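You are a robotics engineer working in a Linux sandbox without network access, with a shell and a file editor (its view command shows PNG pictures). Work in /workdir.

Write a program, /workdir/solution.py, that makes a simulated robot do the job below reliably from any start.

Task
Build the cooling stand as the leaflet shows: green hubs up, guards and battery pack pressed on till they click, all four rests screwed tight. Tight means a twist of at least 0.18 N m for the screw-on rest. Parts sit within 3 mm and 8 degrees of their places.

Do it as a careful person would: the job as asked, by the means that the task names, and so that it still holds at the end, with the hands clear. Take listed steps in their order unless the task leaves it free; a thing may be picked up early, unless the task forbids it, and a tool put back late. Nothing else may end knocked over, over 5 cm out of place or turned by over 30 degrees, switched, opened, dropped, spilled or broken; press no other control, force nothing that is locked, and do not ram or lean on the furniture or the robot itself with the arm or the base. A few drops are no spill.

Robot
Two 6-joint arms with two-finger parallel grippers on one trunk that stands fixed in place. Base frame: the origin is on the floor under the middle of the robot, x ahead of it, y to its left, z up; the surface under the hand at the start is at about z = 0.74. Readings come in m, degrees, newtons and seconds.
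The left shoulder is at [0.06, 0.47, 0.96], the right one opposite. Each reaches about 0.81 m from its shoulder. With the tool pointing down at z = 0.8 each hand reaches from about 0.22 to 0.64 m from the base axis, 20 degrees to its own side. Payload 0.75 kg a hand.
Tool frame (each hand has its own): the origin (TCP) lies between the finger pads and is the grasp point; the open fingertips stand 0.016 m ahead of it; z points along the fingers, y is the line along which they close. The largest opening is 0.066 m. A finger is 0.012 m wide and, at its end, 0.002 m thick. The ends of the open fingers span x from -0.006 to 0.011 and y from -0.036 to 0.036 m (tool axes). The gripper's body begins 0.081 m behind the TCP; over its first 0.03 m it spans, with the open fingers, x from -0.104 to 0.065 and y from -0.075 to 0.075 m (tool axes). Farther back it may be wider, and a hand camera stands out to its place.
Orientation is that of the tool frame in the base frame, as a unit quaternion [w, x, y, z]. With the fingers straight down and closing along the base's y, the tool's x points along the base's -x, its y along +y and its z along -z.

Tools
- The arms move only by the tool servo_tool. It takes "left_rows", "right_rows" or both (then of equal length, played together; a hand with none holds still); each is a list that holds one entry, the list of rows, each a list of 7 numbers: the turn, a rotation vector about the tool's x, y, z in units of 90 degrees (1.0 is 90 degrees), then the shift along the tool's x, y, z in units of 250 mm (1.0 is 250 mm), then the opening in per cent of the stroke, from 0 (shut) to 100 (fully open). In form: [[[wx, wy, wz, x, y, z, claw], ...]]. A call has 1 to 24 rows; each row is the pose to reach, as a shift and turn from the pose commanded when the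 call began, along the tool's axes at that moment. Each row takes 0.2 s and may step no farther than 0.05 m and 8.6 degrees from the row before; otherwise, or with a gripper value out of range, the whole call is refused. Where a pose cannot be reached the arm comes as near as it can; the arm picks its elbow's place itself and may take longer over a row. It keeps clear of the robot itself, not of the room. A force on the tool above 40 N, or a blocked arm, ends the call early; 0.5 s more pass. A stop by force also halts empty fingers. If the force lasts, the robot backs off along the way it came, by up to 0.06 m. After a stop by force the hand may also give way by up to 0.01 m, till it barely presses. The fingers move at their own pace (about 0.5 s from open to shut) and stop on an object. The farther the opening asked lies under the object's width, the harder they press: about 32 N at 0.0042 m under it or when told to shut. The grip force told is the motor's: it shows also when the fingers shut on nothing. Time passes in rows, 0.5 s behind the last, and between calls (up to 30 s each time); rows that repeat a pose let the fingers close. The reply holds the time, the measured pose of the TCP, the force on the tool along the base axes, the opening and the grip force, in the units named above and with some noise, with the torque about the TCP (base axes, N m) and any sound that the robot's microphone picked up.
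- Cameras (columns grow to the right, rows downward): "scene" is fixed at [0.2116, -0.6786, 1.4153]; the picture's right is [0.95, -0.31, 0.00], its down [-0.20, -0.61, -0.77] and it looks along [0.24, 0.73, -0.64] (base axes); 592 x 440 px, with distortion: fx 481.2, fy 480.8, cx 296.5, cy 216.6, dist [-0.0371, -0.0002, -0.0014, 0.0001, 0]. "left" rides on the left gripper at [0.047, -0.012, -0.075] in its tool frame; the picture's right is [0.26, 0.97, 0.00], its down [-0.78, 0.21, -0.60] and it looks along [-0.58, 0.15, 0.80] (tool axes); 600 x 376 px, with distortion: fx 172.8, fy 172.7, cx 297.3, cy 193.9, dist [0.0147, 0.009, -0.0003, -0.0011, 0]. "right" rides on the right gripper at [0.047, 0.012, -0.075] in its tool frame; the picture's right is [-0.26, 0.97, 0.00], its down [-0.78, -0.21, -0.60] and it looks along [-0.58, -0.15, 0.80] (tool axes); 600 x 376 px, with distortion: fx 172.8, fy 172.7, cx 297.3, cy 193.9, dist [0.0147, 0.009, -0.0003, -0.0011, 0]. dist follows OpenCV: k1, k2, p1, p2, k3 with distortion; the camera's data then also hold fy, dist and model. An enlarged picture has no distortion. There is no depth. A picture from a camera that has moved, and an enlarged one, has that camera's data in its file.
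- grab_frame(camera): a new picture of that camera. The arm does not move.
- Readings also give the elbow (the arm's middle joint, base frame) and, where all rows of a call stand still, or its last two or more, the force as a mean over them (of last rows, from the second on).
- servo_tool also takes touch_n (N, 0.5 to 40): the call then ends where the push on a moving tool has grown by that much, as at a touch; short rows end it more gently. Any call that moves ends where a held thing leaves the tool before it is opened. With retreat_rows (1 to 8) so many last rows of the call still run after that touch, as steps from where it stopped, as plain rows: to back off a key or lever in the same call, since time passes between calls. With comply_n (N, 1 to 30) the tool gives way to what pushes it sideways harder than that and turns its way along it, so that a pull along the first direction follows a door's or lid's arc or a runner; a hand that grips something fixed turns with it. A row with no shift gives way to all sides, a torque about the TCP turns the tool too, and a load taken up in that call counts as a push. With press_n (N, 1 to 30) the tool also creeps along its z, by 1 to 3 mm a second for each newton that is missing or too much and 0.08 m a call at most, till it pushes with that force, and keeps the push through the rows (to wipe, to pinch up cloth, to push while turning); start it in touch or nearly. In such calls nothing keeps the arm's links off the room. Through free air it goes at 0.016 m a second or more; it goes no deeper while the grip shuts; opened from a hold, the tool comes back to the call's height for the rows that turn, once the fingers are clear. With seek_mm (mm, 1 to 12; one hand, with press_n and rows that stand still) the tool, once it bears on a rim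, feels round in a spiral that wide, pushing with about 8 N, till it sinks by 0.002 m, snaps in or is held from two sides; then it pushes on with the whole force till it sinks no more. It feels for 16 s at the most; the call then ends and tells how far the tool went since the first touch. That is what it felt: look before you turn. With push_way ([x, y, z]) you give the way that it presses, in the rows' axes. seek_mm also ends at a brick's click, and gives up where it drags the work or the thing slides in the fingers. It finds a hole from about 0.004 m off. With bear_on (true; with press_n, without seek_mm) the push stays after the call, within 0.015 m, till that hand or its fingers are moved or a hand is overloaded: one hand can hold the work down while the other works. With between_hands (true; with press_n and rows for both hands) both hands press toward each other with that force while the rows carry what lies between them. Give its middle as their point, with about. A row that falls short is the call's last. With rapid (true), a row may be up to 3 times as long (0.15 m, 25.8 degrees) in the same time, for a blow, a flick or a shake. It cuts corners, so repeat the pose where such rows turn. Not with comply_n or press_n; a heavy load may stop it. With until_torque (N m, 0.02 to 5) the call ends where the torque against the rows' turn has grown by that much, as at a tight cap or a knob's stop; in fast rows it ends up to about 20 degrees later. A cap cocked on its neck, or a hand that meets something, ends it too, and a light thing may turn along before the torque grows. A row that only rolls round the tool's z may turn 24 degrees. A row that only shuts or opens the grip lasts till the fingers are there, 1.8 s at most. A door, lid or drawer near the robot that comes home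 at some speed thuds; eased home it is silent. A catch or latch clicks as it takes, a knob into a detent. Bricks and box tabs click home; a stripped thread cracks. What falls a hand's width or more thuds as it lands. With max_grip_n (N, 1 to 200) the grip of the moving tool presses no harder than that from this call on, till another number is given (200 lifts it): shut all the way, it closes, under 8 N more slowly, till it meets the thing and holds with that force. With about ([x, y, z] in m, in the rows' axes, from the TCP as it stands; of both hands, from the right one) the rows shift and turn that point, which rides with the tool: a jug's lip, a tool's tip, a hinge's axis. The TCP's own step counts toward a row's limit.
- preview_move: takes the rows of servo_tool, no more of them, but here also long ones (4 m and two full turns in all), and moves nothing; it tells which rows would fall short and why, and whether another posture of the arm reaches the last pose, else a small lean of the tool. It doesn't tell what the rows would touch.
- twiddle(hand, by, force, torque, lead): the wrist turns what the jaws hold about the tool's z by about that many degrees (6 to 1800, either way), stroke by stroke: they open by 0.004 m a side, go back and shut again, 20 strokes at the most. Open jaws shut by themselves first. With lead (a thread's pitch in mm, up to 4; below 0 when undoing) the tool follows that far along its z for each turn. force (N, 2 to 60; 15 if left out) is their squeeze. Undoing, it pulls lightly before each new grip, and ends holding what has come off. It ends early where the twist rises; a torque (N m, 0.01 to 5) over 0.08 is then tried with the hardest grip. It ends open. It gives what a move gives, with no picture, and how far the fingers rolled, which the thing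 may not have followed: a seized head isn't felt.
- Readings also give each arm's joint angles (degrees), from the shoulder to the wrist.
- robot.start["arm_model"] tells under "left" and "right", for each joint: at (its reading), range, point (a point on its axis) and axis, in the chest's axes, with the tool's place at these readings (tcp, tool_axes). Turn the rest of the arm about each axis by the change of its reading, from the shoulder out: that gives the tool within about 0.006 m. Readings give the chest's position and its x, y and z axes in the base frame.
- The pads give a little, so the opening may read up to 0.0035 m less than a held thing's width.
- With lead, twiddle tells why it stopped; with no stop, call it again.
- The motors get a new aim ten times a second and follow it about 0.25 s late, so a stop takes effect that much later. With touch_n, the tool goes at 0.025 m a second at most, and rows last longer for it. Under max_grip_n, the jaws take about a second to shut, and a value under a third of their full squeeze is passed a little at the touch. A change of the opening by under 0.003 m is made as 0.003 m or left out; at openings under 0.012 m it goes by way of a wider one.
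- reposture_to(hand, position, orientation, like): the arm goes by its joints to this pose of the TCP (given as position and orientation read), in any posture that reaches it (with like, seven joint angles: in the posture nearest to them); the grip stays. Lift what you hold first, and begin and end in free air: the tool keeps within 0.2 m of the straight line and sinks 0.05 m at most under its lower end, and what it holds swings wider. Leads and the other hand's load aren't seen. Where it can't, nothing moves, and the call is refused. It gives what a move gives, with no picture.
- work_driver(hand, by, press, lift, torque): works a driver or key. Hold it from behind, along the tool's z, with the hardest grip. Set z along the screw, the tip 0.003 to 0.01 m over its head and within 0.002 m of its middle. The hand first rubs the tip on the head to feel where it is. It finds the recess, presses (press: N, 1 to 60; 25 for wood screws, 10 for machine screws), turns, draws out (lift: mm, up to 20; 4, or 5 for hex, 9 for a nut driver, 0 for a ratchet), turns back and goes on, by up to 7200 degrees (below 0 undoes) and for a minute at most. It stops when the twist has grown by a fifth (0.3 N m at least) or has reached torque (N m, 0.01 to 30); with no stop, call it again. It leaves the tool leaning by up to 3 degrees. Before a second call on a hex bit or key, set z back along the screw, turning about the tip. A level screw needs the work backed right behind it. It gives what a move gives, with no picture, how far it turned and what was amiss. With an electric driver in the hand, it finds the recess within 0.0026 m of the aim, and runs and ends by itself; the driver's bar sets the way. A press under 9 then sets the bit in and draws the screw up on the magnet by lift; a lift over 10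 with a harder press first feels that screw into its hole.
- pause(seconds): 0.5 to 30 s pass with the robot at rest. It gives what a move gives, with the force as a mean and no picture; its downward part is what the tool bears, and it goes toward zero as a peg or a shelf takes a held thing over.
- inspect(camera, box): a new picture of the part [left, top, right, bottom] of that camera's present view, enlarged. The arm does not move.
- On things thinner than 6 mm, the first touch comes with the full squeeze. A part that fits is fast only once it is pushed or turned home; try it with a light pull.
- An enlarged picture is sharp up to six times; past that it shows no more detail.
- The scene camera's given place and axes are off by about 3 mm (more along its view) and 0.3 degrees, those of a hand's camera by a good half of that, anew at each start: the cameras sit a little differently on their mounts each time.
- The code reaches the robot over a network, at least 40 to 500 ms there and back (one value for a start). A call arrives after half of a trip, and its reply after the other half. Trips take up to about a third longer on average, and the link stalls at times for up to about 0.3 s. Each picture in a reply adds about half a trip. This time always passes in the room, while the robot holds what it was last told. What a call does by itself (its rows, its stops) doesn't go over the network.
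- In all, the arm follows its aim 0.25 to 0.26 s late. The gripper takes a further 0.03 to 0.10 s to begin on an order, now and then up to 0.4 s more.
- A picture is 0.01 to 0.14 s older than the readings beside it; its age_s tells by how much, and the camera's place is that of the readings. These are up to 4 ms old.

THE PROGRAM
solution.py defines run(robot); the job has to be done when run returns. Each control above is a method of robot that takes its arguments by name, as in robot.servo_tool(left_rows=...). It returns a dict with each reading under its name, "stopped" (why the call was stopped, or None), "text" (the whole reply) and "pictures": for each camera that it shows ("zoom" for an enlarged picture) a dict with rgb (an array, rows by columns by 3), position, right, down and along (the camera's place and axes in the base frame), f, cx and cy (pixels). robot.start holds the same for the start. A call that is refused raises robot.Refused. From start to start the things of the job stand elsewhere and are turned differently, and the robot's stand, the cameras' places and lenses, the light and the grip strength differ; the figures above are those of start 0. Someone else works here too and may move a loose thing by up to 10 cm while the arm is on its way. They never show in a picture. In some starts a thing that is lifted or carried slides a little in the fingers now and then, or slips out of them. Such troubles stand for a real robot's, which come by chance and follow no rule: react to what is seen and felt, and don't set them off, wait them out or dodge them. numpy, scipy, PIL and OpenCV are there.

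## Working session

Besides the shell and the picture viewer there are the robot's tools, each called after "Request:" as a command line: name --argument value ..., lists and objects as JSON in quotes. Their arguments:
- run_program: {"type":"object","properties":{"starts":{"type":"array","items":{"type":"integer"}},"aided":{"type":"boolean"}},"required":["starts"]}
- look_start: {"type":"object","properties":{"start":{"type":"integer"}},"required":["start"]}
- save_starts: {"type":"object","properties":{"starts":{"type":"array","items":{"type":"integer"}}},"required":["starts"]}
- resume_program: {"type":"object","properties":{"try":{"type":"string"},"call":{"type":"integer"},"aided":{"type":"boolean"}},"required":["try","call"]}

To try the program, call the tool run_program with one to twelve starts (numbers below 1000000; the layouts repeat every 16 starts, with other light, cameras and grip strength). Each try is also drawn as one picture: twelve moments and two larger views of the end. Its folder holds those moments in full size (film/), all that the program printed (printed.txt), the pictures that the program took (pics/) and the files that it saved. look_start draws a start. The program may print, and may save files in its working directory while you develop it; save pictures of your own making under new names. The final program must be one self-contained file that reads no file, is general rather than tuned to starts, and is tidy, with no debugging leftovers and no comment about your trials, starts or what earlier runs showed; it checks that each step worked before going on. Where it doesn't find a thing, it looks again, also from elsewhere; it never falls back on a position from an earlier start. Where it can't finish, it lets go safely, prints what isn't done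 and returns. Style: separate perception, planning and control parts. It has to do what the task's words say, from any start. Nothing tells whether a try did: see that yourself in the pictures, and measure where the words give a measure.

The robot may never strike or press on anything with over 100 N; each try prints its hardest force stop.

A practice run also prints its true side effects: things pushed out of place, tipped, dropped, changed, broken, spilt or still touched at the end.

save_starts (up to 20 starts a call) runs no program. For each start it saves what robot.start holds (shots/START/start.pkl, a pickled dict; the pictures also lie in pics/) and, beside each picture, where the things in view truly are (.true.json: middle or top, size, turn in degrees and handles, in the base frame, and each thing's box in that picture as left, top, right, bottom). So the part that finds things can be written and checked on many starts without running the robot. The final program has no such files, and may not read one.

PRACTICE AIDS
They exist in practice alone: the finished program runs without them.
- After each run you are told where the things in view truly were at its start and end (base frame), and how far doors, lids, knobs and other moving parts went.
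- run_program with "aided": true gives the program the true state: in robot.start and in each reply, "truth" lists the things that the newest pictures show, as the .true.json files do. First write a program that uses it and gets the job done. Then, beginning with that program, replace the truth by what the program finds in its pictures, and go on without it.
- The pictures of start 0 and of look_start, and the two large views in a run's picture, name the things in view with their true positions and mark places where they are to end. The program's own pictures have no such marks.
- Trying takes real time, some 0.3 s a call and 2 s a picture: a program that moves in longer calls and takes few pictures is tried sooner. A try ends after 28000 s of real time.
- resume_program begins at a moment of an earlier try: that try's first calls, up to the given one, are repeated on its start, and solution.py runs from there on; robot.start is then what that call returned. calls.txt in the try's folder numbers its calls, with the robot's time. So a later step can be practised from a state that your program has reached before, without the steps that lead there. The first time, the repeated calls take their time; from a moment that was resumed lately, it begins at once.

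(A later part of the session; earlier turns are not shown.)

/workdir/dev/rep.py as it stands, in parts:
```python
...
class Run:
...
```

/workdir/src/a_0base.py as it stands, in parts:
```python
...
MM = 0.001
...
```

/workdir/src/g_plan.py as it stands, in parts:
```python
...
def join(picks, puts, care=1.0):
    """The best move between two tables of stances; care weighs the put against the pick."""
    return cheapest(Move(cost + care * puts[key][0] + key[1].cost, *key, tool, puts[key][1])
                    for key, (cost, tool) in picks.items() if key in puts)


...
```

```bash
cd /workdir && cat src/e_find.py src/m_arm.py dev/rec.py dev/x_full.py dev/mock.py
```

```text
# ======================================================================================
# Perception: finding the things
# ======================================================================================

class TopView:
    """The table as seen from straight above at some height, put together from views."""

    LOW, HIGH = np.array([0.25, -0.6]), np.array([0.85, 0.8])

    def __init__(self, views, z, step):
        self.z, self.step = z, step
        cells = np.stack(np.indices(((self.HIGH - self.LOW) / step).astype(int))[::-1], axis=-1)
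        points = self.points(cells)
        rgb, self.quality = np.zeros(points.shape, np.float32), np.zeros(points.shape[:2])
        for view in views:
            to_eye = view.camera[:3, 3] - points
            quality = unit(to_eye)[..., 2] ** 3 * view.shows(points.reshape(-1, 3)).reshape(points.shape[:2])
            better = quality > self.quality
            rgb[better], self.quality[better] = view.sample(view.project(points))[better], quality[better]
        tone = logs(rgb)
        self.seen, self.light = self.quality > 0, tone[..., 1]
        self.red, self.blue = tone[..., 0] - self.light, tone[..., 2] - self.light
        self.green = -self.red - self.blue

    def points(self, cells):
        """The points of cells that are given as column and row."""
        xy = self.LOW + np.asarray(cells)[..., ::-1] * self.step
        return np.concatenate([xy, np.full((*xy.shape[:-1], 1), self.z)], axis=-1)

    def blobs(self, mask, fill, thinnest):
        """The outlines of a mask's patches, with narrow gaps filled and thin streaks left out."""
        mask = (mask & self.seen).astype(np.uint8)
        for operation, size in ((cv2.MORPH_CLOSE, fill), (cv2.MORPH_OPEN, thinnest)):
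            kernel = cv2.getStructuringElement(cv2.MORPH_ELLIPSE, (2 * int(size / self.step / 2) + 1,) * 2)
            mask = cv2.morphologyEx(mask, operation, kernel)
        return list(cv2.findContours(mask, cv2.RETR_EXTERNAL, cv2.CHAIN_APPROX_SIMPLE)[0])


def find_plate(view):
    """The plate is the oblong, green all round, with three green holes in it."""
    top = TopView([view], PLATE_TOP, 4 * MM)
    green = ((np.clip(top.green / 0.25, 0, 1) - 0.5) * top.seen).astype(np.float32)
    around = np.stack([*np.indices((101, 101)) - 50, np.zeros((101, 101))], axis=-1) * top.step
    matches = []
    for yaw in range(0, 360, 5):
        points = around @ about(Z, yaw)
        outside = (np.abs(points[..., :2]) - PLATE_HALF).max(axis=-1)
        bays = np.linalg.norm(points[:, :, None] - BAYS, axis=-1).min(axis=-1) < BAY_RADIUS
        kernel = np.select([bays, outside < 0, outside < 20 * MM], [3, -1, 2]).astype(np.float32)
        _, score, _, cell = cv2.minMaxLoc(cv2.filter2D(green, -1, kernel, borderType=cv2.BORDER_CONSTANT))
        matches.append((score, pose(top.points(cell), about(Z, yaw))))
    guess = max(matches, key=lambda match: match[0])[1]
    guesses = [guess, guess @ turn(Z * 180)]
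    fit = search_shape(view, PLATE, guesses, (20, 20, 5, 5), 20 * MM, tries=4)
    return fit_shape(view, PLATE, fit.place, (20, 20, 5, 5), 5)


def find_board(views):
    """The green board as a solid."""
    top = TopView(views, BOARD_TOP, 1.5 * MM)
    patches = top.blobs(top.green > 0.2, 0, 30 * MM)
    large = [patch for patch in patches if cv2.contourArea(patch) * top.step ** 2 > 0.003]
    corners = top.points(cv2.boxPoints(cv2.minAreaRect(np.vstack(large))))
    return Solid(np.vstack([corners, corners - Z * BOARD_HEIGHT]))


def find_leaflet(views, plate):
    """The leaflet, which leans back behind the board, as a solid; None if it doesn't show."""
    top = TopView(views, TABLE_TOP, 3 * MM)
    behind = carry(inverse(plate), top.points(np.stack(np.indices(top.seen.shape)[::-1], axis=-1)))
    paper = (top.blue - top.red < 0.08) & (behind[..., 0] > 0.1) & (np.abs(behind[..., 1]) < 0.35)
    patches = top.blobs(paper, 0, 30 * MM)
    if not patches:
        return None
    outline = top.points(max(patches, key=cv2.contourArea)[:, 0])
    hull = outline[ConvexHull(outline[:, :2]).vertices]
    sides = np.roll(hull, -1, axis=0) - hull
    along = unit(sides[(-sides @ plate[:3, 1]).argmax()])
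    back = np.cross(Z, along)
    foot = outline[outline @ back < (outline @ back).min() + 12 * MM]
    ends = [foot[pick(foot @ along)] + way * 5 * MM * along for pick, way in ((np.argmin, -1), (np.argmax, 1))]
    return Solid([end + back * depth + Z * height for end in ends
                  for depth, height in ((-4 * MM, 0), (0.11, 0.28), (0.2, 0.28), (0.2, 0))])


def colour_spots(view):
    """Points over the table where the colours suggest a part, each with the shape it may be."""
    top = TopView([view], BOARD_TOP + 10 * MM, 1.25 * MM)
    red, blue, light = top.red, top.blue, top.light
    usual = np.median(light[top.quality > 0.3]) if (top.quality > 0.3).any() else 0.0
    plain = (red > -0.075) & (blue < 0.07)
    yellow = (blue < -0.5) & (red > -0.05) & (red < 0.4) & (light > usual - 0.4)
    pale = plain & (blue > -0.2) & (light > usual + 0.05)
    kinds = ((FILTER, blue - red > 0.5, 4, 0, (35, 85)),             # mask, fill, thinnest, sizes in mm
             (FAN, top.green > 0.68, 0, 6, (8, 26)),
             (BATTERY, yellow, 0, 8, (25, 80)),
             (GUARD, pale, 6, 12, (35, 85)),
             (REST, plain & ~yellow & (light < usual + 0.15), 0, 13, (20, 48)),
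             (POST, pale, 6, 6, (14, 50)))
    spots = []
    for shape, mask, fill, thinnest, (least, most) in kinds:
        for patch in top.blobs(mask & (top.quality > 0.2), fill * MM, thinnest * MM):
            cell, radius = cv2.minEnclosingCircle(patch)
            if least <= 2 * radius * top.step / MM <= most:
                spots.append((shape, top.points(cell)))
    return spots


def find_part(view, shape, spot, floor, others=()):
    """Fit a part that shows at a spot, whichever way it is turned, over a floor of that height."""
    pixel = view.project(spot)

    def search(rotation, half_height, yaws, leeway, tries):
        middle = view.on_level(pixel, floor + 2 * half_height) - Z * half_height
        guesses = [pose(middle, about(Z, yaw) @ rotation) @ pose(-shape.middle) for yaw in yaws]
        return search_shape(view, shape, guesses, leeway, 8 * MM, others, tries=tries)

    best = search(np.eye(3), shape.height / 2, np.arange(0, shape.period or 1, 10),
                  (10, 10, 1 if shape is POST else 8, 8), 3)
    if best.score < 0.8 and shape is POST:
        lying = search(about(Y, 90), POST_RADIUS, range(0, 180, 15), (5, 10, 6, 1), 6)
        if view.share_shown(POST, lying.place, others) > 0.85 and has_streak(view, lying.place):
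            best = best_of(best, lying)
    elif best.score < 0.8:
        best = best_of(best, find_tilted(view, shape, best.place, others))
    return best if view.share_shown(shape, best.place, others) > 0.6 else Fit(best.place)


def has_streak(view, place):
    """Whether the picture is even along the back of a post that lies there."""
    back = unit(Z + unit(view.camera[:3, 3] - place[:3, 3])) @ place[:3, :3]
    points = np.outer(np.linspace(0.12, 0.88, 30), -Z * POST_HEIGHT) + unit(back * (1, 1, 0)) * POST_RADIUS
    tone = logs(view.sample(view.project(carry(place, points))[None])[0])
    return np.ptp(tone, axis=0).max() < 0.4


def find_tilted(view, shape, place, others):
    """Fit a part that may lie aslant, as over the board's edge."""
    middle = carry(place, shape.middle)
    guesses = [turn(axis * 20, middle) @ level(place) @ turn(Z * yaw)
               for axis in compass(np.arange(0, 360, 45.0)) for yaw in ((-10, 0, 10) if shape.period else (0,))]
    fit = search_shape(view, shape, guesses, (8, 8, 10, 8), 5 * MM, others, tries=4)
    return fit_shape(view, shape, fit.place, (8, 8, 10, 8), 6, others)


def find_held(view, shape, place, tool, trust):
    """Fit a part that should lie in the fingers as before, but may have slid down or been turned.

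    trust is the score with which it was seen so before. Against a poor background a fit is apt
    to stray, so the old place stands unless the picture clearly speaks against it.
    """
    closing, pinch = tool[:3, 1], carry(tool, FINGERTIP * (1, 0, 0.7))
    slid = [pose(unit(closing * closing[2] - Z) * way * MM) @ place for way in (-3, 2, 4, 6, 8, 10, 12, 14)]
    turned = [turn(closing * angle, pinch) @ place for angle in (-24, -16, -8, 8, 16, 24)]
    leeway = (1.5, 1.5, 0.7 if shape is POST else 1.5, 2)
    best = fit_shape(view, shape, place, leeway, 6)
    for guesses, good, gain in ((slid, 0.8, 0.1), (turned, 0.5, 0.2)):
        if best.score < good:
            other = best_of(*(fit_shape(view, shape, guess, leeway, 6) for guess in guesses))
            best = other if other.score > best.score + gain else best
    same = fit_shape(view, shape, place, (0.02,) * 4, 3)
    if best.score > trust or best.score > same.score + 0.2:
        return best
    return Fit(place, max(same.score, min(trust, 2 * same.score)), same.count)


# ======================================================================================
# Control: one arm
# ======================================================================================

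class Setback(Exception):
    """A step did not work."""


class Arm:
    """Drives one arm by its joints, making up for their softness and friction.

    A soft joint comes to rest short of its aim, by its friction and load over its stiffness, so
    each row leads the wanted angle by that much. The robot doesn't tell the pose it was last
    commanded, from which the rows count; it is estimated from the readings.
    """

    STIFFNESS = np.array([45, 135, 150, 25, 50, 10]) * np.pi / 180          # N m for a degree
    SAG = np.array([0, 0.11, 0.11, 0.35, 0.35, 0])                          # degrees for a N m of weight
    DRAG = np.array([0.15, 0.15, 0.38, 0.2, 0.27, 0.15])                    # degrees
    LIFT_DRAG, SINK_DRAG = 0.12, 0.042                                      # the shoulder's, for a N m
    TORQUE_NOISE = np.array([0.3, 0.3, 0.2, 0.03, 0.04, 0.03])              # N m
    JITTER = np.array([0.06, 0.17, 0.3, 0.15, 0.3, 0.13])                   # degrees, of the motors' aims
    STROKE = 0.0665
    TRUST = 0.15
    ROWS = 24

    def __init__(self, robot, side):
        self.robot, self.side = robot, side
        self.linkage = Linkage(robot.start, side)
        self.offsets = np.zeros(6)             # true joint angles less the read ones
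        self.claw = WIDEST                     # the opening that is asked for
        self.sounds = ""
        self.read(robot.start)
        self.aim = self.q + self.lead(self.q, np.zeros(6))

    def read(self, reply):
        def value(name):
            return np.asarray(reply[f"{self.side}_{name}"], float)
        self.sounds += str(reply.get("heard") or "")
        self.read_tool = pose(value("position"), Rotation.from_quat(np.roll(value("orientation"), -1)).as_matrix())
        # The joints and the pose are both rounded; together they tell the angles more finely.
        mirror = -1 if self.side == "left" else 1
        q = np.delete(value("joint angles"), 2) * [mirror, 1, 1, mirror, 1, mirror]
        points, axes, tool = self.linkage.joints(q)
        miss = np.r_[(self.read_tool[:3, 3] - tool[:3, 3]) / (2.5 * MM), spin_of(self.read_tool @ inverse(tool))]
        jacobian = self.linkage.jacobian(q) * np.repeat([np.radians(1) / (2.5 * MM), 1], 3)[:, None]
        self.q = q + np.linalg.solve(jacobian.T @ jacobian + np.eye(6), jacobian.T @ miss)
        self.force, self.torque = value("wrist_force"), value("torque")
        self.strain = -np.c_[np.cross(axes, points[3] - points), axes] @ np.r_[self.force, self.torque]
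        self.opening = float(value("opening"))

    @property
    def tool(self):
        """Where the tool truly is."""
        return self.linkage.tool(self.q + self.offsets)

    def lead(self, q, way):
        """How far ahead of its angle each joint's aim must lie, when it moves that way (-1 to 1)."""
        weight = self.linkage.weight(q)
        drag = self.DRAG.copy()
        drag[1] += abs(weight[1]) * (self.LIFT_DRAG if way[1] < 0 else self.SINK_DRAG)
        return drag * way - self.SAG * weight

    def estimate_aim(self, moved, trust, free):
        """Bring the commanded pose in line with the readings."""
        implied = self.q + self.lead(self.q, np.zeros(6)) + self.strain / self.STIFFNESS
        doubt = (self.TORQUE_NOISE / self.STIFFNESS) ** 2
        if free:
            way = np.sign(moved) * (np.abs(moved) > 2 * self.JITTER)
            by_drag = self.q + self.lead(self.q, way)
            drag_doubt = np.where(way == 0, self.lead(self.q, np.ones(6)) - self.lead(self.q, -np.ones(6)),
                                  0.5 * self.DRAG + 0.1) ** 2 / 4
            implied = (implied * drag_doubt + by_drag * doubt) / (doubt + drag_doubt)
        self.aim = self.aim + (implied - self.aim) * trust

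    def send(self, steps, **options):
        """One call, with rows given as poses relative to the last commanded one."""
        claw = float(np.clip(100 * self.claw / self.STROKE, 0, 100))
        rows = [np.r_[spin_of(step) / 90, step[:3, 3] / 0.25, claw].tolist() for step in steps]
        if any(distance > 0.048 or angle > 8.4 for distance, angle in map(gap, [np.eye(4), *steps], steps)):
            options["rapid"] = True
        try:
            reply = self.robot.servo_tool(**{f"{self.side}_rows": [rows]}, **options)
        except self.robot.Refused as refusal:
            raise Setback(f"a move was refused: {refusal}") from refusal
        self.read(reply)
        if reply["stopped"]:
            self.aim = self.q
            if "commanded pose is now the measured one" not in reply["stopped"]:
                self.estimate_aim(None, 1.0, False)
            raise Setback(reply["stopped"])

    def play(self, aims, trust=TRUST, free=True):
        """Send joint aims as rows. free tells that the tool touches nothing fixed."""
        for chunk in np.array_split(aims, -(-len(aims) // self.ROWS)):
            origin, before = inverse(self.linkage.tool(self.aim)), self.q
            self.send([origin @ self.linkage.tool(aim) for aim in chunk])
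            self.aim = chunk[-1]
            self.estimate_aim(self.q - before, trust, free)

    def follow(self, path, speed, free=True):
        """Go through true joint angles, easing in and out; speed is the TCP's, in m for a row."""
        knots = np.vstack([self.q, np.asarray(path) - self.offsets])
        if knots[-1, 2] < 20 or (knots[-1] < self.linkage.low).any() or (knots[-1] > self.linkage.high).any():
            raise Setback("a pose is out of reach")
        lengths = [max(distance, angle * 0.006, np.abs(b - a).max() * 0.003, 1e-9) for a, b in zip(knots, knots[1:])
                   for distance, angle in [gap(self.linkage.tool(a), self.linkage.tool(b))]]
        marks = np.r_[0, np.cumsum(lengths)]
        count = int(np.ceil(min(1.5 * marks[-1] / speed, marks[-1] / speed + 2))) + 1
        paces = np.minimum(np.minimum(np.arange(count) + 0.5, np.arange(count)[::-1] + 0.5), 3)
        along = marks[-1] * np.r_[0, np.cumsum(paces)] / paces.sum()
        wanted = np.array([np.interp(along, marks, column) for column in knots.T]).T
        segments = np.clip(np.searchsorted(marks, along[1:]) - 1, 0, len(lengths) - 1)
        ways = np.clip(np.diff(knots, axis=0)[segments] / (0.3 * self.DRAG), -1, 1)
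        self.play([q + self.lead(q, way) for q, way in zip(wanted[1:], ways)], free=free)

    def go(self, tool, speed, free=True):
        """Go to a true tool pose along a straight line."""
        self.follow(straight(self.linkage, self.tool, tool), speed, free)

    def rise(self, height):
        self.go(drawn_in(self.linkage, pose(Z * height) @ self.tool, 24), 0.012)

    def open(self, opening):
        self.claw = opening
        self.send([np.eye(4)])

    def shut(self, squeeze=200):
        self.claw = 0.0
        self.send([np.eye(4)], max_grip_n=squeeze)

    def bear(self, force):
        """Push on what the tool touches with a force, given in the base frame, by straining the joints."""
        torque = self.linkage.jacobian(self.q + self.offsets)[:3].T @ force
        aim = self.q + self.lead(self.q, np.clip(torque / self.TORQUE_NOISE, -1, 1)) + torque / self.STIFFNESS
        count = int(gap(self.linkage.tool(self.aim), self.linkage.tool(aim))[0] / 0.012) + 2
        self.play([*np.linspace(self.aim, aim, count)[1:], aim], 0.0, False)


# ---- development harness ----
import pickle, time, traceback
np.set_printoptions(precision=2, suppress=True, linewidth=220)
LOG = []
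def note(kind, **kw):
    LOG.append(dict(kind=kind, **kw))
def dump():
    pickle.dump(LOG, open('log.pkl', 'wb'))
class Recorder:
    def __init__(s, robot):
        s.robot = robot; s.start = robot.start; s.Refused = robot.Refused; s.n = 0; s.last = robot.start
    def __getattr__(s, name):
        def call(**kw):
            r = getattr(s.robot, name)(**kw); s.n += 1; s.last = r
            note('call', n=s.n, name=name, kw=kw, r={k: v for k, v in r.items() if k not in ('pictures', 'arm_model')},
                 pic={k: v for k, v in r['pictures']['zoom'].items() if k != 'rgb'} if 'zoom' in r.get('pictures', {}) else None)
            return r
        return call
_look=HandCamera.look
def look(s,points=None,margin=0.0):
    v=_look(s,points,margin); v.n=s.robot.n
    note('look',n=v.n,side=s.arm.side,q=s.arm.q,opening=s.arm.opening,camera=v.camera,mount=s.mount,gains=s.gains,tool=s.arm.tool,points=points); return v
HandCamera.look=look
def _logged(f):
    def g(view,shape,*a,**k):
        _logged.depth+=1
        try: r=f(view,shape,*a,**k)
        finally: _logged.depth-=1
        if _logged.depth==0: note('fit',fn=f.__name__,n=getattr(view,'n',0),shape=shape.name,place=r.place,score=r.score,count=r.count,args=[x for x in a if isinstance(x,(np.ndarray,float,tuple)) and not (isinstance(x,tuple) and x and isinstance(x[0],Solid))])
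        return r
    return g
_logged.depth=0
find_part,find_tilted,search_shape,fit_shape=map(_logged,(find_part,find_tilted,search_shape,fit_shape))
def snapshot(b,tag='',**kw):
    L=b.layout
    note('state',**kw,tag=tag,n=b.hands['left'].arm.robot.n,plate=L.plate,parts=[(p.shape.name,p.place,SEATS.index(p.seat) if p.seat else None) for p in L.parts],fixtures=[f.corners for f in L.fixtures],
         hands={s:dict(offsets=h.arm.offsets,mount=h.camera.mount,given=h.camera.given_mount,gains=h.camera.gains,aim=h.arm.aim,claw=h.arm.claw,parked=h.parked,lens=(h.camera.lens.f,h.camera.lens.centre)) for s,h in b.hands.items()})
def restore(robot,st,start):
    blank=lambda f,c:dict(rgb=np.zeros((376,600,3),np.uint8),f=f,cx=c[0],cy=c[1],position=[0,0,0],right=[1,0,0],down=[0,1,0],along=[0,0,1])
    robot.start={**start,**robot.start,'pictures':{s:blank(*h['lens']) for s,h in st['hands'].items()}}
    LOG[0]['r']={k:v for k,v in robot.start.items() if k!='pictures'}
    b=Bench(robot); L=b.layout; S={s.name:s for s in KIT}; L.plate=st['plate']; L.parts=[Part(S[n],p,None if se is None or se is False else SEATS[se]) for n,p,se in st['parts']]
    for c in st['fixtures']: L.add_fixture(Solid(c))
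    L.board=L.fixtures[0]
    for s,h in b.hands.items():
        d=st['hands'][s]; h.arm.offsets=d['offsets']; h.camera.mount=d['mount']; h.camera.given_mount=d['given']; h.camera.gains=d['gains']; h.arm.aim=d['aim']; h.arm.claw=d['claw']; h.parked=d['parked']
    snapshot(b,'restored'); return b
def run(robot):
    r = Recorder(robot)
    note('start', r={k: v for k, v in robot.start.items() if k != 'pictures'})
    try:
        experiment(r)
    except Exception:
        print('\n'.join(l for l in traceback.format_exc().splitlines() if 'File' in l or not l.startswith(' '))[-900:])
    finally:
        dump()
def experiment(robot):
    if 'STATE' in globals() and robot.start['clock']>1:
        b=restore(robot,*STATE); B=Builder(b); B.done=SEATS[:STATE[0].get('done',0)]
    else:
        b=Bench(robot); B=Builder(b); b.calibrate(); b.survey(); snapshot(b,'step',done=0)
        if b.missing(): print([sum(p.shape is s for p in b.layout.parts) for s in KIT])
    real=Hand.screw
    Hand.screw=lambda h,p,s: real(h,p,s) if SCREW(b,SEATS.index(p.seat)-14) else None
    try: B.build()
    finally: print('done',len(B.done),'clock',robot.last.get('clock'))
    for h in b.hands.values(): h.park()
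SCREW=lambda b,k: k==0 and b.layout.plate[1,3]>.085 or k==2 and b.layout.plate[0,3]<.5
"""offline smoke test: ideal arm, fits return their guess"""
import sys,pickle,glob,time,numpy as np,random
G={}; exec(compile(open('../solution.py').read(),'solution.py','exec'),G); globals().update(G)
L=pickle.load(open(glob.glob('../runs/%s*'%sys.argv[1])[0]+'/log.pkl','rb')); st=[e for e in L if e['kind']=='state'][0]; start=L[0]['r']; fail=float(sys.argv[2]) if len(sys.argv)>2 else 0
class R:
    Refused=type('Refused',(Exception,),{})
    def __init__(s): s.start=dict(start); s.r={k:v for k,v in start.items() if k not in('truth','arm_model')}; s.n=0; s.last=s.r; s.rows=0
    def servo_tool(s,max_grip_n=None,rapid=False,**kw):
        (k,(rows,)),=kw.items(); side=k[:-5]; h=b.hands[side]; a=h.arm; T=a.linkage.tool(a.aim); prev=np.eye(4); assert len(rows)<=24; s.rows+=len(rows)+3
        for r in rows:
            P=pose(np.array(r[3:6])*.25,spin(np.array(r[:3])*90)); d,an=gap(prev,P); prev=P
            if d>.05*(1+2*rapid) or an>8.6*(1+2*rapid): print('TOO LONG',d,an)
        q=a.linkage.angles(T@P); q=q-a.lead(q,np.zeros(6)); T=a.linkage.tool(q); m=-1 if side=='left' else 1
        s.r=dict(s.r,stopped=None,heard='snap'); s.r[side+'_position']=T[:3,3]; s.r[side+'_orientation']=np.roll(Rotation.from_matrix(T[:3,:3]).as_quat(),1); s.r[side+'_joint angles']=np.insert(q*[m,1,1,m,1,m],2,0)
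        s.r[side+'_opening']=r[6]*.000665 or (h.grip.width-.001); s.r[side+'_wrist_force']=np.zeros(3); s.r[side+'_torque']=-T[:3,2]*.3*(r[6]==0 and h.part is None and len(rows)<4); s.n+=1
        return s.r
    def inspect(s,camera,box):
        s.n+=1; s.rows+=1.5; return dict(pictures=dict(zoom=dict(rgb=np.zeros((376,600,3),np.uint8),f=300,cx=300,cy=188)))
sc=lambda:0.1 if random.random()<fail else .9
G['search_shape']=lambda v,s,g,*a,**k:Fit(g[0],sc(),100); G['fit_shape']=lambda v,s,g,*a,**k:Fit(g,sc(),100)
Arm.DRAG=Arm.DRAG*0+1e-3; Arm.LIFT_DRAG=Arm.SINK_DRAG=0
robot=R(); G['LOG'].append({}); b=restore(robot,st,{}); 
for p in b.layout.parts: p.place=b.layout.grounded(p.shape,p.place)
B=Builder(b); t=time.time()
try: B.build()
finally: print('done',len(B.done),'calls',robot.n,'robot s',robot.rows*.2,'cpu',time.time()-t)
for h in b.hands.values(): h.park()
```

```bash
cd /workdir && cat dev/rep.py dev/pl0.py dev/ev.py dev/sb.py dev/mkstate.py; ls runs shots; ls runs/027*start2* runs/027_* -d
```

```text
from load import *
SHAPES={s.name:s for s in(PLATE,FILTER,FAN,GUARD,BATTERY,POST,REST)}
class Run:
    def __init__(s,run):
        s.dir=(glob.glob(f'../runs/{run}') or glob.glob(f'../runs/{run}*'))[0]; s.L=pickle.load(open(s.dir+'/log.pkl','rb')); fs=sorted(glob.glob(s.dir+'/pics/*_zoom.png'),key=lambda f:int(os.path.basename(f).split('_')[0]))
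        ins=[e for e in s.L if e['kind']=='call' and e['name']=='inspect']; s.F={e['n']:f for e,f in zip(ins,fs[len(fs)-len(ins):])}
        s.looks={e['n']:e for e in s.L if e['kind']=='look'}; s.start=s.L[0]['r']
    def of(s,k): return [e for e in s.L if e['kind']==k]
    def view(s,n):
        e=s.looks[n]; return View(loadpic(s.F[n]),e['camera'],[x.at(inverse(e['mount'])) for x in finger_solids(e['opening'])],e['gains'])
    def layout(s,i=-1):
        st=s.of('state')[i]; L=Layout(); L.plate=st['plate']; L.parts=[Part(SHAPES[n],p,None if se is None or se is False else SEATS[se]) for n,p,se in st['parts']]
        for c in st['fixtures']: L.add_fixture(Solid(c))
        L.board=L.fixtures[0] if L.fixtures else None; return L
    def show(s,ns,cols=4,sc=.62,fits=True,crop=None):
        ims=[]
        for n in ns:
            fs=[e for e in s.of('fit') if e['n']==n]; last={(e['shape'],tuple(np.round(e['place'][:2,3]/.03))):e for e in fs}
            im=draw(s.view(n),[(SHAPES[e['shape']],e['place']) for e in last.values()] if fits else [],sc if sc>=1 else 1)
            if sc<1: im=cv2.resize(im,None,fx=sc,fy=sc,interpolation=cv2.INTER_AREA)
            ims.append(label(im,f"{n} "+' '.join('%s %.2f/%d'%(e['shape'].split()[-1],e['score'],e['count']) for e in last.values())))
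        cv2.imwrite('../pics/m.png',grid(ims,cols))
if __name__=='__main__':
    r=Run(sys.argv[1]); L=r.layout(); tr=r.start['truth']; P0=truthpose([t for t in tr if 'plate' in t['name']][0]); E=P0@inverse(L.plate); print('plate off',(L.plate-P0)[:3,3]/MM)
    for p in L.parts:
        c=carry(E,p.middle); t=min(tr,key=lambda t:np.linalg.norm(t['centre']-c)); d=(c-t['centre'])/MM
        print(p.shape.name[-6:],(c/MM).round(),'tilt %.0f'%angle_between(p.place[:3,2],Z),d.round(1) if np.linalg.norm(d)<15 else '',end=' | ')
    r.show([e['n'] for e in r.of('fit') if e['fn']=='find_part'],6,.42)
from rep import *
import time
for run in sys.argv[1:]:
    r=Run(run); L=r.layout(0); LK={s:Linkage(r.start,s) for s in('right','left')}; print(run,L.plate[:3,3])
    for p in L.parts: p.place=L.grounded(p.shape,p.place)
    for seat in SEATS:
        t=time.time(); out=[]
        for _ in range(4):
            m=plan_move(LK,L,L.loose(seat.shape),seat)
            if not m: out.append('NONE'); break
            out.append('%s c%.1f lean%d el%d/%d'%(m.side[0],m.cost,angle_between(m.put[:3,2],-Z),LK[m.side].angles(m.pick)[2],LK[m.side].angles(m.put)[2])); m.part.place=m.put@inverse(m.grip.tool)
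            if m.final: m.part.seat=seat; break
        if seat.shape is REST and m:
            s=plan_stroke(LK,Obstacles(L,m.part),m.part.place[:3,3]); out.append(s and 'stroke %s %d lean%d'%(s.side[0],s.length,angle_between(s.grip.tool[:3,2],-Z)))
        print(' ',seat.shape.name[-6:],*out,'%.1fs'%(time.time()-t),end=' |')
    print()
from rep import *
def fmt(v):
    if isinstance(v,np.ndarray): return '' if v.shape==(4,4) else str(np.round(v,1).ravel().tolist()).replace(', ',',')
    if isinstance(v,(float,np.floating)): return '%.4g'%v
    return str(v)
r=Run(sys.argv[1]); skip=set(sys.argv[2].split(',')) if len(sys.argv)>2 else set(); lo=int(sys.argv[3]) if len(sys.argv)>3 else 0; hi=int(sys.argv[4]) if len(sys.argv)>4 else 1e9; on=False; sc=[]; n=0
for e in r.L:
    k=e['kind']
    if k=='call': n=e['n']
    if k=='state' and e['tag']!='cal': on=True
    if not on or not lo<=n<=hi: continue
    if k=='fit': sc.append('%s%.2f'%(e['shape'].split()[-1][:2],e['score']))
    if k=='call':
        if e['r'].get('stopped') or e['r'].get('sound'): print(n,'  !!',e['name'],e['r'].get('stopped'),e['r'].get('sound'))
    elif k not in('look','fit','state','start') and k not in skip:
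        print(n,k,*[f'{a}={fmt(b)}' for a,b in e.items() if a not in('kind','n') and fmt(b)],*sc); sc=[]
"""sb.py RUN... : list setbacks with call numbers and preceding fits"""
from rep import *
for run in sys.argv[1:]:
    r=Run(run); n=0; fits=[]; plan=None; seen=collections=None; out=[]
    for e in r.L:
        if e['kind']=='call': n=e['n']
        if e['kind']=='fit': fits.append('%d%s%.2f/%d'%(e['n'],e['shape'].split()[-1][:2],e['score'],e['count']))
        if e['kind']=='plan': plan='%s%s at%s lean%d'%(e['side'][0],'' if e['final'] else '~',e['at'].round().astype(int).tolist(),e['lean']); fits=[]
        if e['kind']=='setback': out.append('%d %s [%s] %s'%(n,e['why'][-28:],plan,' '.join(fits[-3:]))); fits=[]
    print(run,*out[:12],sep='\n   ')
from rep import *
import base64,zlib
r=Run(sys.argv[1]); sts=[s for s in r.of('state') if s['tag']==sys.argv[2]]; st=sts[int(sys.argv[3]) if len(sys.argv)>3 else -1]
start={k:v for k,v in r.start.items() if k in('arm_model','chest position')}
open('state.py','w').write("\nimport base64,zlib\nSTATE=pickle.loads(zlib.decompress(base64.b64decode(%r)))\n"%base64.b64encode(zlib.compress(pickle.dumps((st,start)))))
print('resume at call',st['n'])
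runs:
002_start0
003_start0
004_start1
004_start11
004_start9
005_start0
006_start0
007_start0
007_start1
007_start2
008_start0
009_start0
009_start1
009_start2
009_start3
010_start1
011_start1
012_start1
013_start0
013_start1
014_start0
014_start1
015_start0
015_start1
015_start13
015_start15
015_start4
015_start7
015_start8
015_start9
016_start1
017_start13
017_start15
017_start4
017_start7
017_start8
017_start9
018_start11
019_start11
020_start0
020_start2
020_start3
021_start2
022_start2
023_start2
024_start2
025_start2
026_start2
027_start1
027_start10
027_start11
027_start12
027_start13
027_start15
027_start4
027_start5
027_start6
027_start7
027_start8
027_start9

shots:
0
1
10
11
12
13
14
15
2
3
4
5
6
7
8
9
runs/027_start1
runs/027_start10
runs/027_start11
runs/027_start12
runs/027_start13
runs/027_start15
runs/027_start4
runs/027_start5
runs/027_start6
runs/027_start7
runs/027_start8
runs/027_start9ls: cannot access 'runs/027*start2*': No such file or directory
```

View /workdir/start0/pics/000_scene.png

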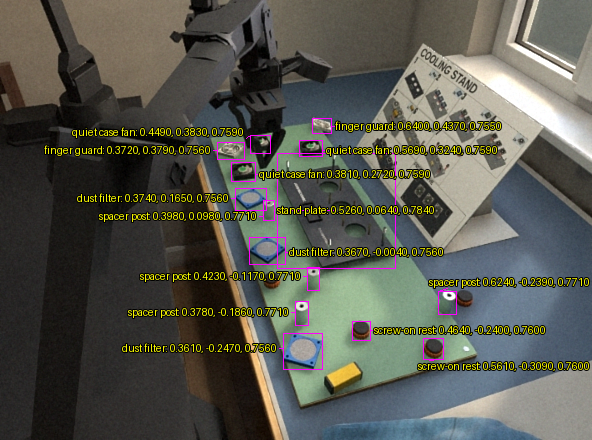

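```bash
cd /workdir/dev && cat probes.py inhand2.py; python3 probes.py '02[67]_*' | cut -c1-260 | head -70
```

```text
from rep import *
import collections
st=collections.defaultdict(list)
for d in sorted(glob.glob('../runs/'+sys.argv[1])):
    r=Run(os.path.basename(d))
    for e in r.L:
        if e['kind']=='plan': shape=e['shape']
        if e['kind']=='miss': miss=e
        if e['kind']=='probe': st[shape].append((round(e['below'],1),round(np.linalg.norm(miss['err'][:,:2],axis=1).max(),1)))
for s,v in st.items():
    if s!=BATTERY.name: print(s,' '.join('%.1f/%.1f'%x for x in sorted(v)[:24]),'... %.1f'%max(v)[0])
from rep import *
import collections
for d in sorted(glob.glob('../runs/'+sys.argv[1])):
    r=Run(os.path.basename(d)); held=False; hist=[]; out=[]
    for e in r.L:
        if e['kind']=='plan': shape=e['shape']; held=False
        if e['kind']=='picked': held=True; hist.append({})
        if e['kind'] in('setback','press'): held=False
        if e['kind']=='fit' and held and e['shape']==shape and e['fn']=='search_shape' and e['args'][0]==(2,2,1 if shape==POST.name else 2,3): hist[-1][e['n']]=e
    lows=[]
    for h in hist:
        if not h: continue
        ns=list(h); S=SHAPES[h[ns[0]]['shape']]; G=inverse(r.looks[ns[0]]['tool'])@h[ns[0]]['place']; trust=0; G0=None; txt=[]
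        for n in ns[:16]:
            T=r.looks[n]['tool']; f=find_held(r.view(n),S,T@G,T,trust); trust=f.score; G1=inverse(T)@f.place
            if G0 is None: G0=G1
            dv=(carry(G1,S.middle)-carry(G0,S.middle))/MM; da=spin_of(G1@inverse(G0))[1]; G=G1; lows.append((round(f.score,2),S.name[-4:]))
            if np.linalg.norm(dv)>.9 or abs(da)>2: txt.append('%d:%s/%.0f/%.2f'%(n,','.join('%.1f'%x for x in dv),da,f.score)); G0=G1
        if txt: out.append(S.name[-4:]+' '+' '.join(txt[:3]))
    print(os.path.basename(d)[9:],sorted(lows)[:2],' | '.join(out))
dust filter 0.0/2.7 0.7/1.8 1.6/0.8 1.8/0.6 2.0/0.9 5.4/0.3 6.0/0.3 6.0/0.5 6.5/0.4 6.7/0.4 6.9/0.2 6.9/0.3 6.9/0.8 7.0/0.4 7.0/0.5 7.1/0.4 7.1/0.5 7.1/0.5 7.3/0.7 7.3/0.7 7.4/0.4 7.4/0.5 7.6/0.4 7.6/0.5 ... 10.6
fan 2.1/1.2 5.1/0.9 6.2/0.7 6.3/0.3 6.3/0.7 6.8/0.4 7.2/0.2 7.2/0.6 7.3/0.8 7.3/1.0 7.4/0.3 7.6/0.3 7.7/0.5 7.8/0.7 7.9/0.2 7.9/0.6 8.1/0.3 8.1/0.7 8.3/0.4 8.3/0.4 8.4/0.3 8.4/0.7 8.5/0.3 8.6/0.3 ... 10.5
finger guard 0.0/2.9 0.0/4.7 0.1/2.8 0.4/1.8 1.2/1.1 1.2/1.3 1.3/0.9 1.3/1.5 1.6/1.2 1.6/1.3 2.4/0.8 3.3/0.4 3.3/0.4 3.5/0.4 3.5/0.4 3.5/0.5 3.5/0.6 3.5/0.9 3.6/0.2 3.6/0.5 3.6/0.5 3.6/0.6 3.6/0.6 3.6/0.6 ... 4.2
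spacer post 2.4/1.5 3.2/3.0 3.9/3.7 6.2/1.0 6.5/0.1 6.6/0.5 6.6/0.5 6.7/0.4 6.7/0.8 6.8/0.2 7.2/2.0 7.3/0.5 7.3/0.8 7.5/0.2 7.6/0.3 7.7/0.3 7.7/0.6 7.7/0.6 7.7/0.6 7.8/0.2 7.8/0.4 7.9/0.2 8.0/0.4 8.0/0.6 ... 10.3
screw-on rest 2.1/2.6 2.8/0.6 2.8/2.0 3.1/2.4 3.7/0.5 3.9/0.3 4.5/0.3 4.6/0.4 4.8/0.2 4.9/0.1 4.9/0.5 4.9/0.5 5.0/0.1 5.1/0.2 5.1/0.2 5.2/1.3 5.3/0.2 5.4/0.7 5.6/0.7 5.9/1.0 ... 5.9
```

```bash
cd /workdir/dev && python3 sb.py $(cd ../runs; ls -d 027_*) | cut -c1-200
```

```text
027_start1
   87 t filter is not where it was [l at[580, 312, 756] lean9] 87fi0.06/163
   437 pose is now the measured one [r at[607, -226, 762] lean35] 436pa0.65/35 436pl0.47/250 436pl0.48/248
   533 battery pack would not go on [r at[609, -221, 762] lean35] 533pa0.57/28 533pl0.51/307 533pl0.50/306
   676 cer post is not where it was [l at[371, 0, 771] lean0] 674po0.80/63 676po0.48/63
   691 not lie right in the fingers [l at[371, 0, 771] lean4] 691po0.36/44 691po0.40/45 691po0.39/45
   706 cer post is not where it was [l at[371, 0, 771] lean0] 704po0.78/63 706po0.44/63
   717 cer post is not where it was [l at[371, 1, 771] lean0] 715po0.77/63 717po0.48/63
   728 cer post is not where it was [l at[371, 0, 771] lean0] 726po0.78/63 728po0.42/63
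   739 cer post is not where it was [l at[371, 1, 771] lean0] 737po0.77/63 739po0.45/63
   750 cer post is not where it was [l at[371, 1, 771] lean0] 748po0.81/63 750po0.39/63
027_start10
   128 t filter is not where it was [r at[372, -90, 756] lean35] 128fi0.09/163
   381 it did not click [l at[369, 41, 762] lean10] 371pl0.86/134 373pa0.77/49 373pl0.86/127
   417 it did not click [l at[372, 38, 762] lean9] 407pl0.84/149 409pa0.77/50 409pl0.84/135
   477 it did not click [l at[374, 35, 762] lean9] 467pl0.78/169 469pa0.75/49 469pl0.75/155
   517 it did not click [l at[377, 35, 762] lean10] 507pl0.84/152 509pa0.78/52 509pl0.84/137
   557 it did not click [l at[380, 31, 762] lean10] 547pl0.86/144 549pa0.77/50 549pl0.86/128
   593 it did not click [l at[383, 31, 762] lean9] 583pl0.79/169 585pa0.79/52 585pl0.87/130
   637 it did not click [l at[385, 27, 762] lean9] 627pl0.88/138 629pa0.77/52 629pl0.87/125
027_start11
   396 pose is now the measured one [l at[390, -32, 771] lean9] 389po0.80/63 391po0.74/63
   437 cer post is not where it was [l at[393, -21, 788] lean9] 437po0.17/63
   510 none can be taken [l at[360, 10, 771] lean9] 506pl0.80/277 510pl0.75/162 510po0.95/50
   514 none can be taken [l at[360, 10, 771] lean9] 
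   518 none can be taken [l at[360, 10, 771] lean9] 
   522 none can be taken [l at[360, 10, 771] lean9] 
   526 none can be taken [l at[360, 10, 771] lean9] 
   530 none can be taken [l at[360, 10, 771] lean9] 
   534 none can be taken [l at[360, 10, 771] lean9] 
   538 none can be taken [l at[360, 10, 771] lean9] 
027_start12
   86 t filter is not where it was [l at[358, 56, 756] lean0] 84fi0.95/163 86fi0.04/163
   365 cer post is not where it was [l at[340, 21, 771] lean0] 363po0.83/63 365po0.39/63
   374 cer post is not where it was [l at[341, 18, 771] lean0] 372po0.84/63 374po0.34/63
   383 cer post is not where it was [l at[341, 18, 771] lean0] 381po0.84/63 383po0.35/63
   392 cer post is not where it was [l at[341, 18, 771] lean0] 390po0.86/63 392po0.52/63
   401 cer post is not where it was [l at[341, 18, 771] lean0] 399po0.86/63 401po0.46/63
   410 cer post is not where it was [l at[341, 19, 771] lean0] 408po0.86/63 410po0.44/63
   419 cer post is not where it was [l at[341, 19, 771] lean0] 417po0.84/63 419po0.29/63
027_start13
   487 it does not sit in its place [r at[337, -33, 760] lean19] 483pl0.79/215 487pl0.92/109 487re0.10/62
   562 it does not sit in its place [r at[499, -253, 761] lean25] 558pl0.74/253 562pl0.87/83 562re0.09/63
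   818 none can be taken [l at[370, -134, 760] lean30] 814pl0.86/109 818pl0.89/162 818re0.95/47
   864 none can be taken [l at[370, -134, 760] lean30] 849re0.18/63 853re0.00/32 856re0.09/43
   915 none can be taken [l at[370, -134, 760] lean30] 905re0.00/0 906re0.33/19 911re0.19/63
   961 none can be taken [l at[370, -134, 760] lean30] 949re0.11/44 952re0.00/0 953re0.34/15
   1006 none can be taken [l at[370, -134, 760] lean30] 988re0.27/16 991re0.20/29 996re0.00/56
   1053 none can be taken [l at[370, -134, 760] lean30] 1038re0.31/21 1044re0.00/0 1045re0.47/11
   1098 none can be taken [l at[370, -134, 760] lean30] 1086re0.00/39 1091re0.13/24 1094re0.18/63
   1142 none can be taken [l at[370, -134, 760] lean30] 1127re0.32/21 1128re0.30/30 1134re0.00/0
027_start15
   116 none can be taken [l at[475, 248, 756] lean25] 112pl0.89/312 116pl0.86/232 116fi0.91/140
   120 none can be taken [l at[475, 248, 756] lean25] 
   124 none can be taken [l at[475, 248, 756] lean25] 
   128 none can be taken [l at[475, 248, 756] lean25] 
   132 none can be taken [l at[475, 248, 756] lean25] 
   136 none can be taken [l at[475, 248, 756] lean25] 
   140 none can be taken [l at[475, 248, 756] lean25] 
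   144 none can be taken [l at[475, 248, 756] lean25] 
027_start4
   164 the fan is not where it was [l at[517, 343, 760] lean0] 164fa0.03/175
027_start5
027_start6
   256 pose is now the measured one [l at[460, 471, 752] lean10] 248gu0.94/192 250gu0.92/191 255gu0.83/178
027_start7
   307 ery pack is not where it was [l at[372, 0, 762] lean0] 307pa0.00/0
   415 cer post is not where it was [r~ at[567, -318, 755] lean49] 415po0.33/63
   423 cer post is not where it was [r~ at[567, -318, 751] lean49] 423po0.46/63
   430 cer post is not where it was [r~ at[568, -320, 751] lean49] 430po0.46/63
   437 cer post is not where it was [r~ at[568, -320, 751] lean49] 437po0.47/63
   444 cer post is not where it was [r~ at[568, -319, 751] lean49] 444po0.48/63
   451 cer post is not where it was [r~ at[568, -320, 751] lean49] 451po0.47/63
   458 cer post is not where it was [r~ at[568, -320, 751] lean49] 458po0.47/63
   465 cer post is not where it was [r~ at[567, -319, 751] lean49] 465po0.47/63
027_start8
   412 battery pack would not go on [l at[369, 2, 762] lean9] 410pl0.79/135 412pa0.77/60 412pl0.79/131
   486 battery pack would not go on [l at[371, 1, 762] lean10] 486pa0.66/54 486pa0.66/54 486pl0.70/159
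   632 cer post is not where it was [r~ at[645, -317, 751] lean54] 630po0.62/78 632po0.50/62
   641 cer post is not where it was [r~ at[648, -318, 751] lean50] 641po0.43/63
   648 cer post is not where it was [r~ at[647, -317, 752] lean50] 648po0.40/63
   656 cer post is not where it was [r~ at[646, -318, 751] lean50] 656po0.38/63
   664 cer post is not where it was [r~ at[646, -318, 751] lean50] 664po0.35/63
   672 cer post is not where it was [r~ at[646, -317, 751] lean50] 672po0.34/63
   685 cer post is not where it was [r~ at[646, -317, 751] lean50] 685po0.42/63
   693 cer post is not where it was [r~ at[646, -317, 751] lean50] 693po0.36/63
027_start9
   248 pose is now the measured one [l at[496, 525, 744] lean10] 241gu0.92/192 243gu0.91/192 247gu0.90/176
   308 finger guard would not go on [l at[556, 140, 796] lean15] 306pl0.81/165 308gu0.95/178 308pl0.80/159
   448 cer post is not where it was [r at[652, -264, 759] lean25] 448po0.11/63
   533 cer post is not where it was [r~ at[652, -223, 751] lean50] 533po0.41/63
   540 cer post is not where it was [r~ at[652, -222, 751] lean50] 540po0.42/63
   547 cer post is not where it was [r~ at[652, -222, 751] lean50] 547po0.42/63
   554 cer post is not where it was [r~ at[652, -222, 751] lean50] 554po0.40/63
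   561 cer post is not where it was [r~ at[652, -222, 751] lean50] 561po0.39/63
   568 cer post is not where it was [r~ at[651, -222, 751] lean50] 568po0.41/63
   575 cer post is not where it was [r~ at[652, -222, 751] lean50] 575po0.39/63
   582 cer post is not where it was [r~ at[652, -222, 751] lean50] 582po0.41/63
```

```bash
cd /workdir/dev && cat > tw.py <<'E'
from rep import *
for d in sorted(glob.glob('../runs/'+sys.argv[1])):
    r=Run(os.path.basename(d)); out=[]; h=0
    for e in r.L:
        if e['kind']=='strokeplan': out.append('\n   [%s len%d lean%d]'%(e['side'][0],e['length'],e['lean']))
        if e['kind']=='stroke': h=e['h']
        if e['kind']=='tighten': out.append('h%.1f:'%h+','.join('%.0f'%x for x in e['tw']))
        if e['kind']=='tight': out.append('TIGHT')
    t=' '.join(out); t='\n'.join(l for l in t.split('\n') if ':' in l)
    if t: print(os.path.basename(d),'\n'+t)
E
python3 tw.py '02[67]_*'
cat > give.py <<'E'
from rep import *
import collections
for d in sorted(glob.glob('../runs/'+sys.argv[1])):
    r=Run(os.path.basename(d)); o=collections.defaultdict(list)
    for e in r.L:
        if e['kind']=='plan': s=e['shape']
        if e['kind']=='picked': o[s[-4:]].append(e['opening']/MM)
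    print(os.path.basename(d),' '.join(k+':'+','.join('%.1f'%x for x in v[:4]) for k,v in o.items()))
E
python3 give.py '02[67]_*'
```

```text
027_start13 
   [r len115 lean34] h1.0:6,-5 h0.7:-4,7 h0.3:3,5 h0.2:20,2,-6,18,16,22,14,19,14 h0.2:25,14,2,2,20,15,12,18,10 h0.2:29,17,7,4,-13,8,25,28 TIGHT 
027_start4 
   [l len60 lean45] h0.9:-5,-2 h0.8:-5,-4 h0.5:-2,-4 h0.4:-0,7 h0.3:-0,-3 h0.2:-7,4 h0.0:4,-11 h-0.1:6,6 h-0.2:13,22,17,17,13,11,11,-2,-9 h-0.1:23,6,22,17,16,4,6,-1,-3 h-0.2:14,8 h-0.2:1,-5 h-0.3:26,2,5,30,21,14,14,10,-3 h-0.2:23,12,-6,8,41,11,26,27,19 h-0.4:21,10,4,30,11,18,41 TIGHT 
026_start2 lter:48.6,48.6,48.6 fan:48.6,48.6,48.6,48.6 uard:48.6,48.6,48.6,48.6 pack:21.0 post:20.6,20.6,20.3,19.9 rest:28.7,28.7,28.7,28.3
027_start1 lter:48.8,48.8,48.8 fan:48.8,48.8,48.8,48.8 uard:48.8,48.8,48.8,48.8 pack:20.8,20.8,20.8 post:20.1,20.8,20.6,20.8
027_start10 lter:48.9,48.9,48.9 fan:48.9,48.9,48.9,48.9 uard:48.9,48.9,48.9,48.9 pack:54.9,19.9,19.9,19.9
027_start11 lter:49.0,49.0,49.0 fan:49.0,49.0,49.0,49.0 uard:49.0,49.0,49.0,49.0 pack:21.0,21.0 post:20.7,20.2,21.0,21.0
027_start12 lter:48.8,48.8,48.8 fan:48.8,48.8,48.8,48.8 uard:48.8,48.8,48.8 pack:21.0 post:20.8,20.2
027_start13 lter:48.8,48.8,48.8 fan:48.8,48.8,48.8 uard:48.8,48.8,48.8 pack:20.9,20.9 post:20.1,20.7,20.5,20.1 rest:28.7,28.9,28.9,28.1
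027_start15 lter:48.9,48.9
027_start4 lter:48.8,48.8,48.8 fan:48.8,48.8,48.8 uard:48.8,48.8,48.8 pack:21.0,21.0 post:20.5,20.0,20.8,20.0 rest:28.5,28.8,28.5,28.8
027_start5 lter:48.8,48.8,48.8 fan:48.8,48.8,48.8,48.8 uard:48.8,48.8,48.8,48.8 pack:20.9,20.9 post:20.7,20.5,20.7,20.2 rest:28.1,28.8,28.8,28.1
027_start6 lter:48.9,48.9,48.9 fan:48.9,48.9,48.9,48.9 uard:48.9,48.9,48.9,48.9 pack:21.1 post:20.3,20.8,20.8,20.8 rest:28.1,28.9,28.9,28.9
027_start7 lter:49.0,49.0,49.0 fan:49.0,49.0,49.0 uard:49.0,49.0,49.0 pack:21.0,21.0 post:20.8,20.2,20.9
027_start8 lter:48.9,48.9,48.9 fan:48.9,48.9,48.9,48.9 uard:48.9,48.9,48.9,48.9 pack:20.8,20.8,20.8,20.8 post:20.8,20.0,20.3
027_start9 lter:48.8,48.8,48.8 fan:48.8,48.8,48.8,49.0 uard:48.8,48.8,48.8,48.8 pack:21.0,21.0 post:20.8,20.8,20.3,20.5
```

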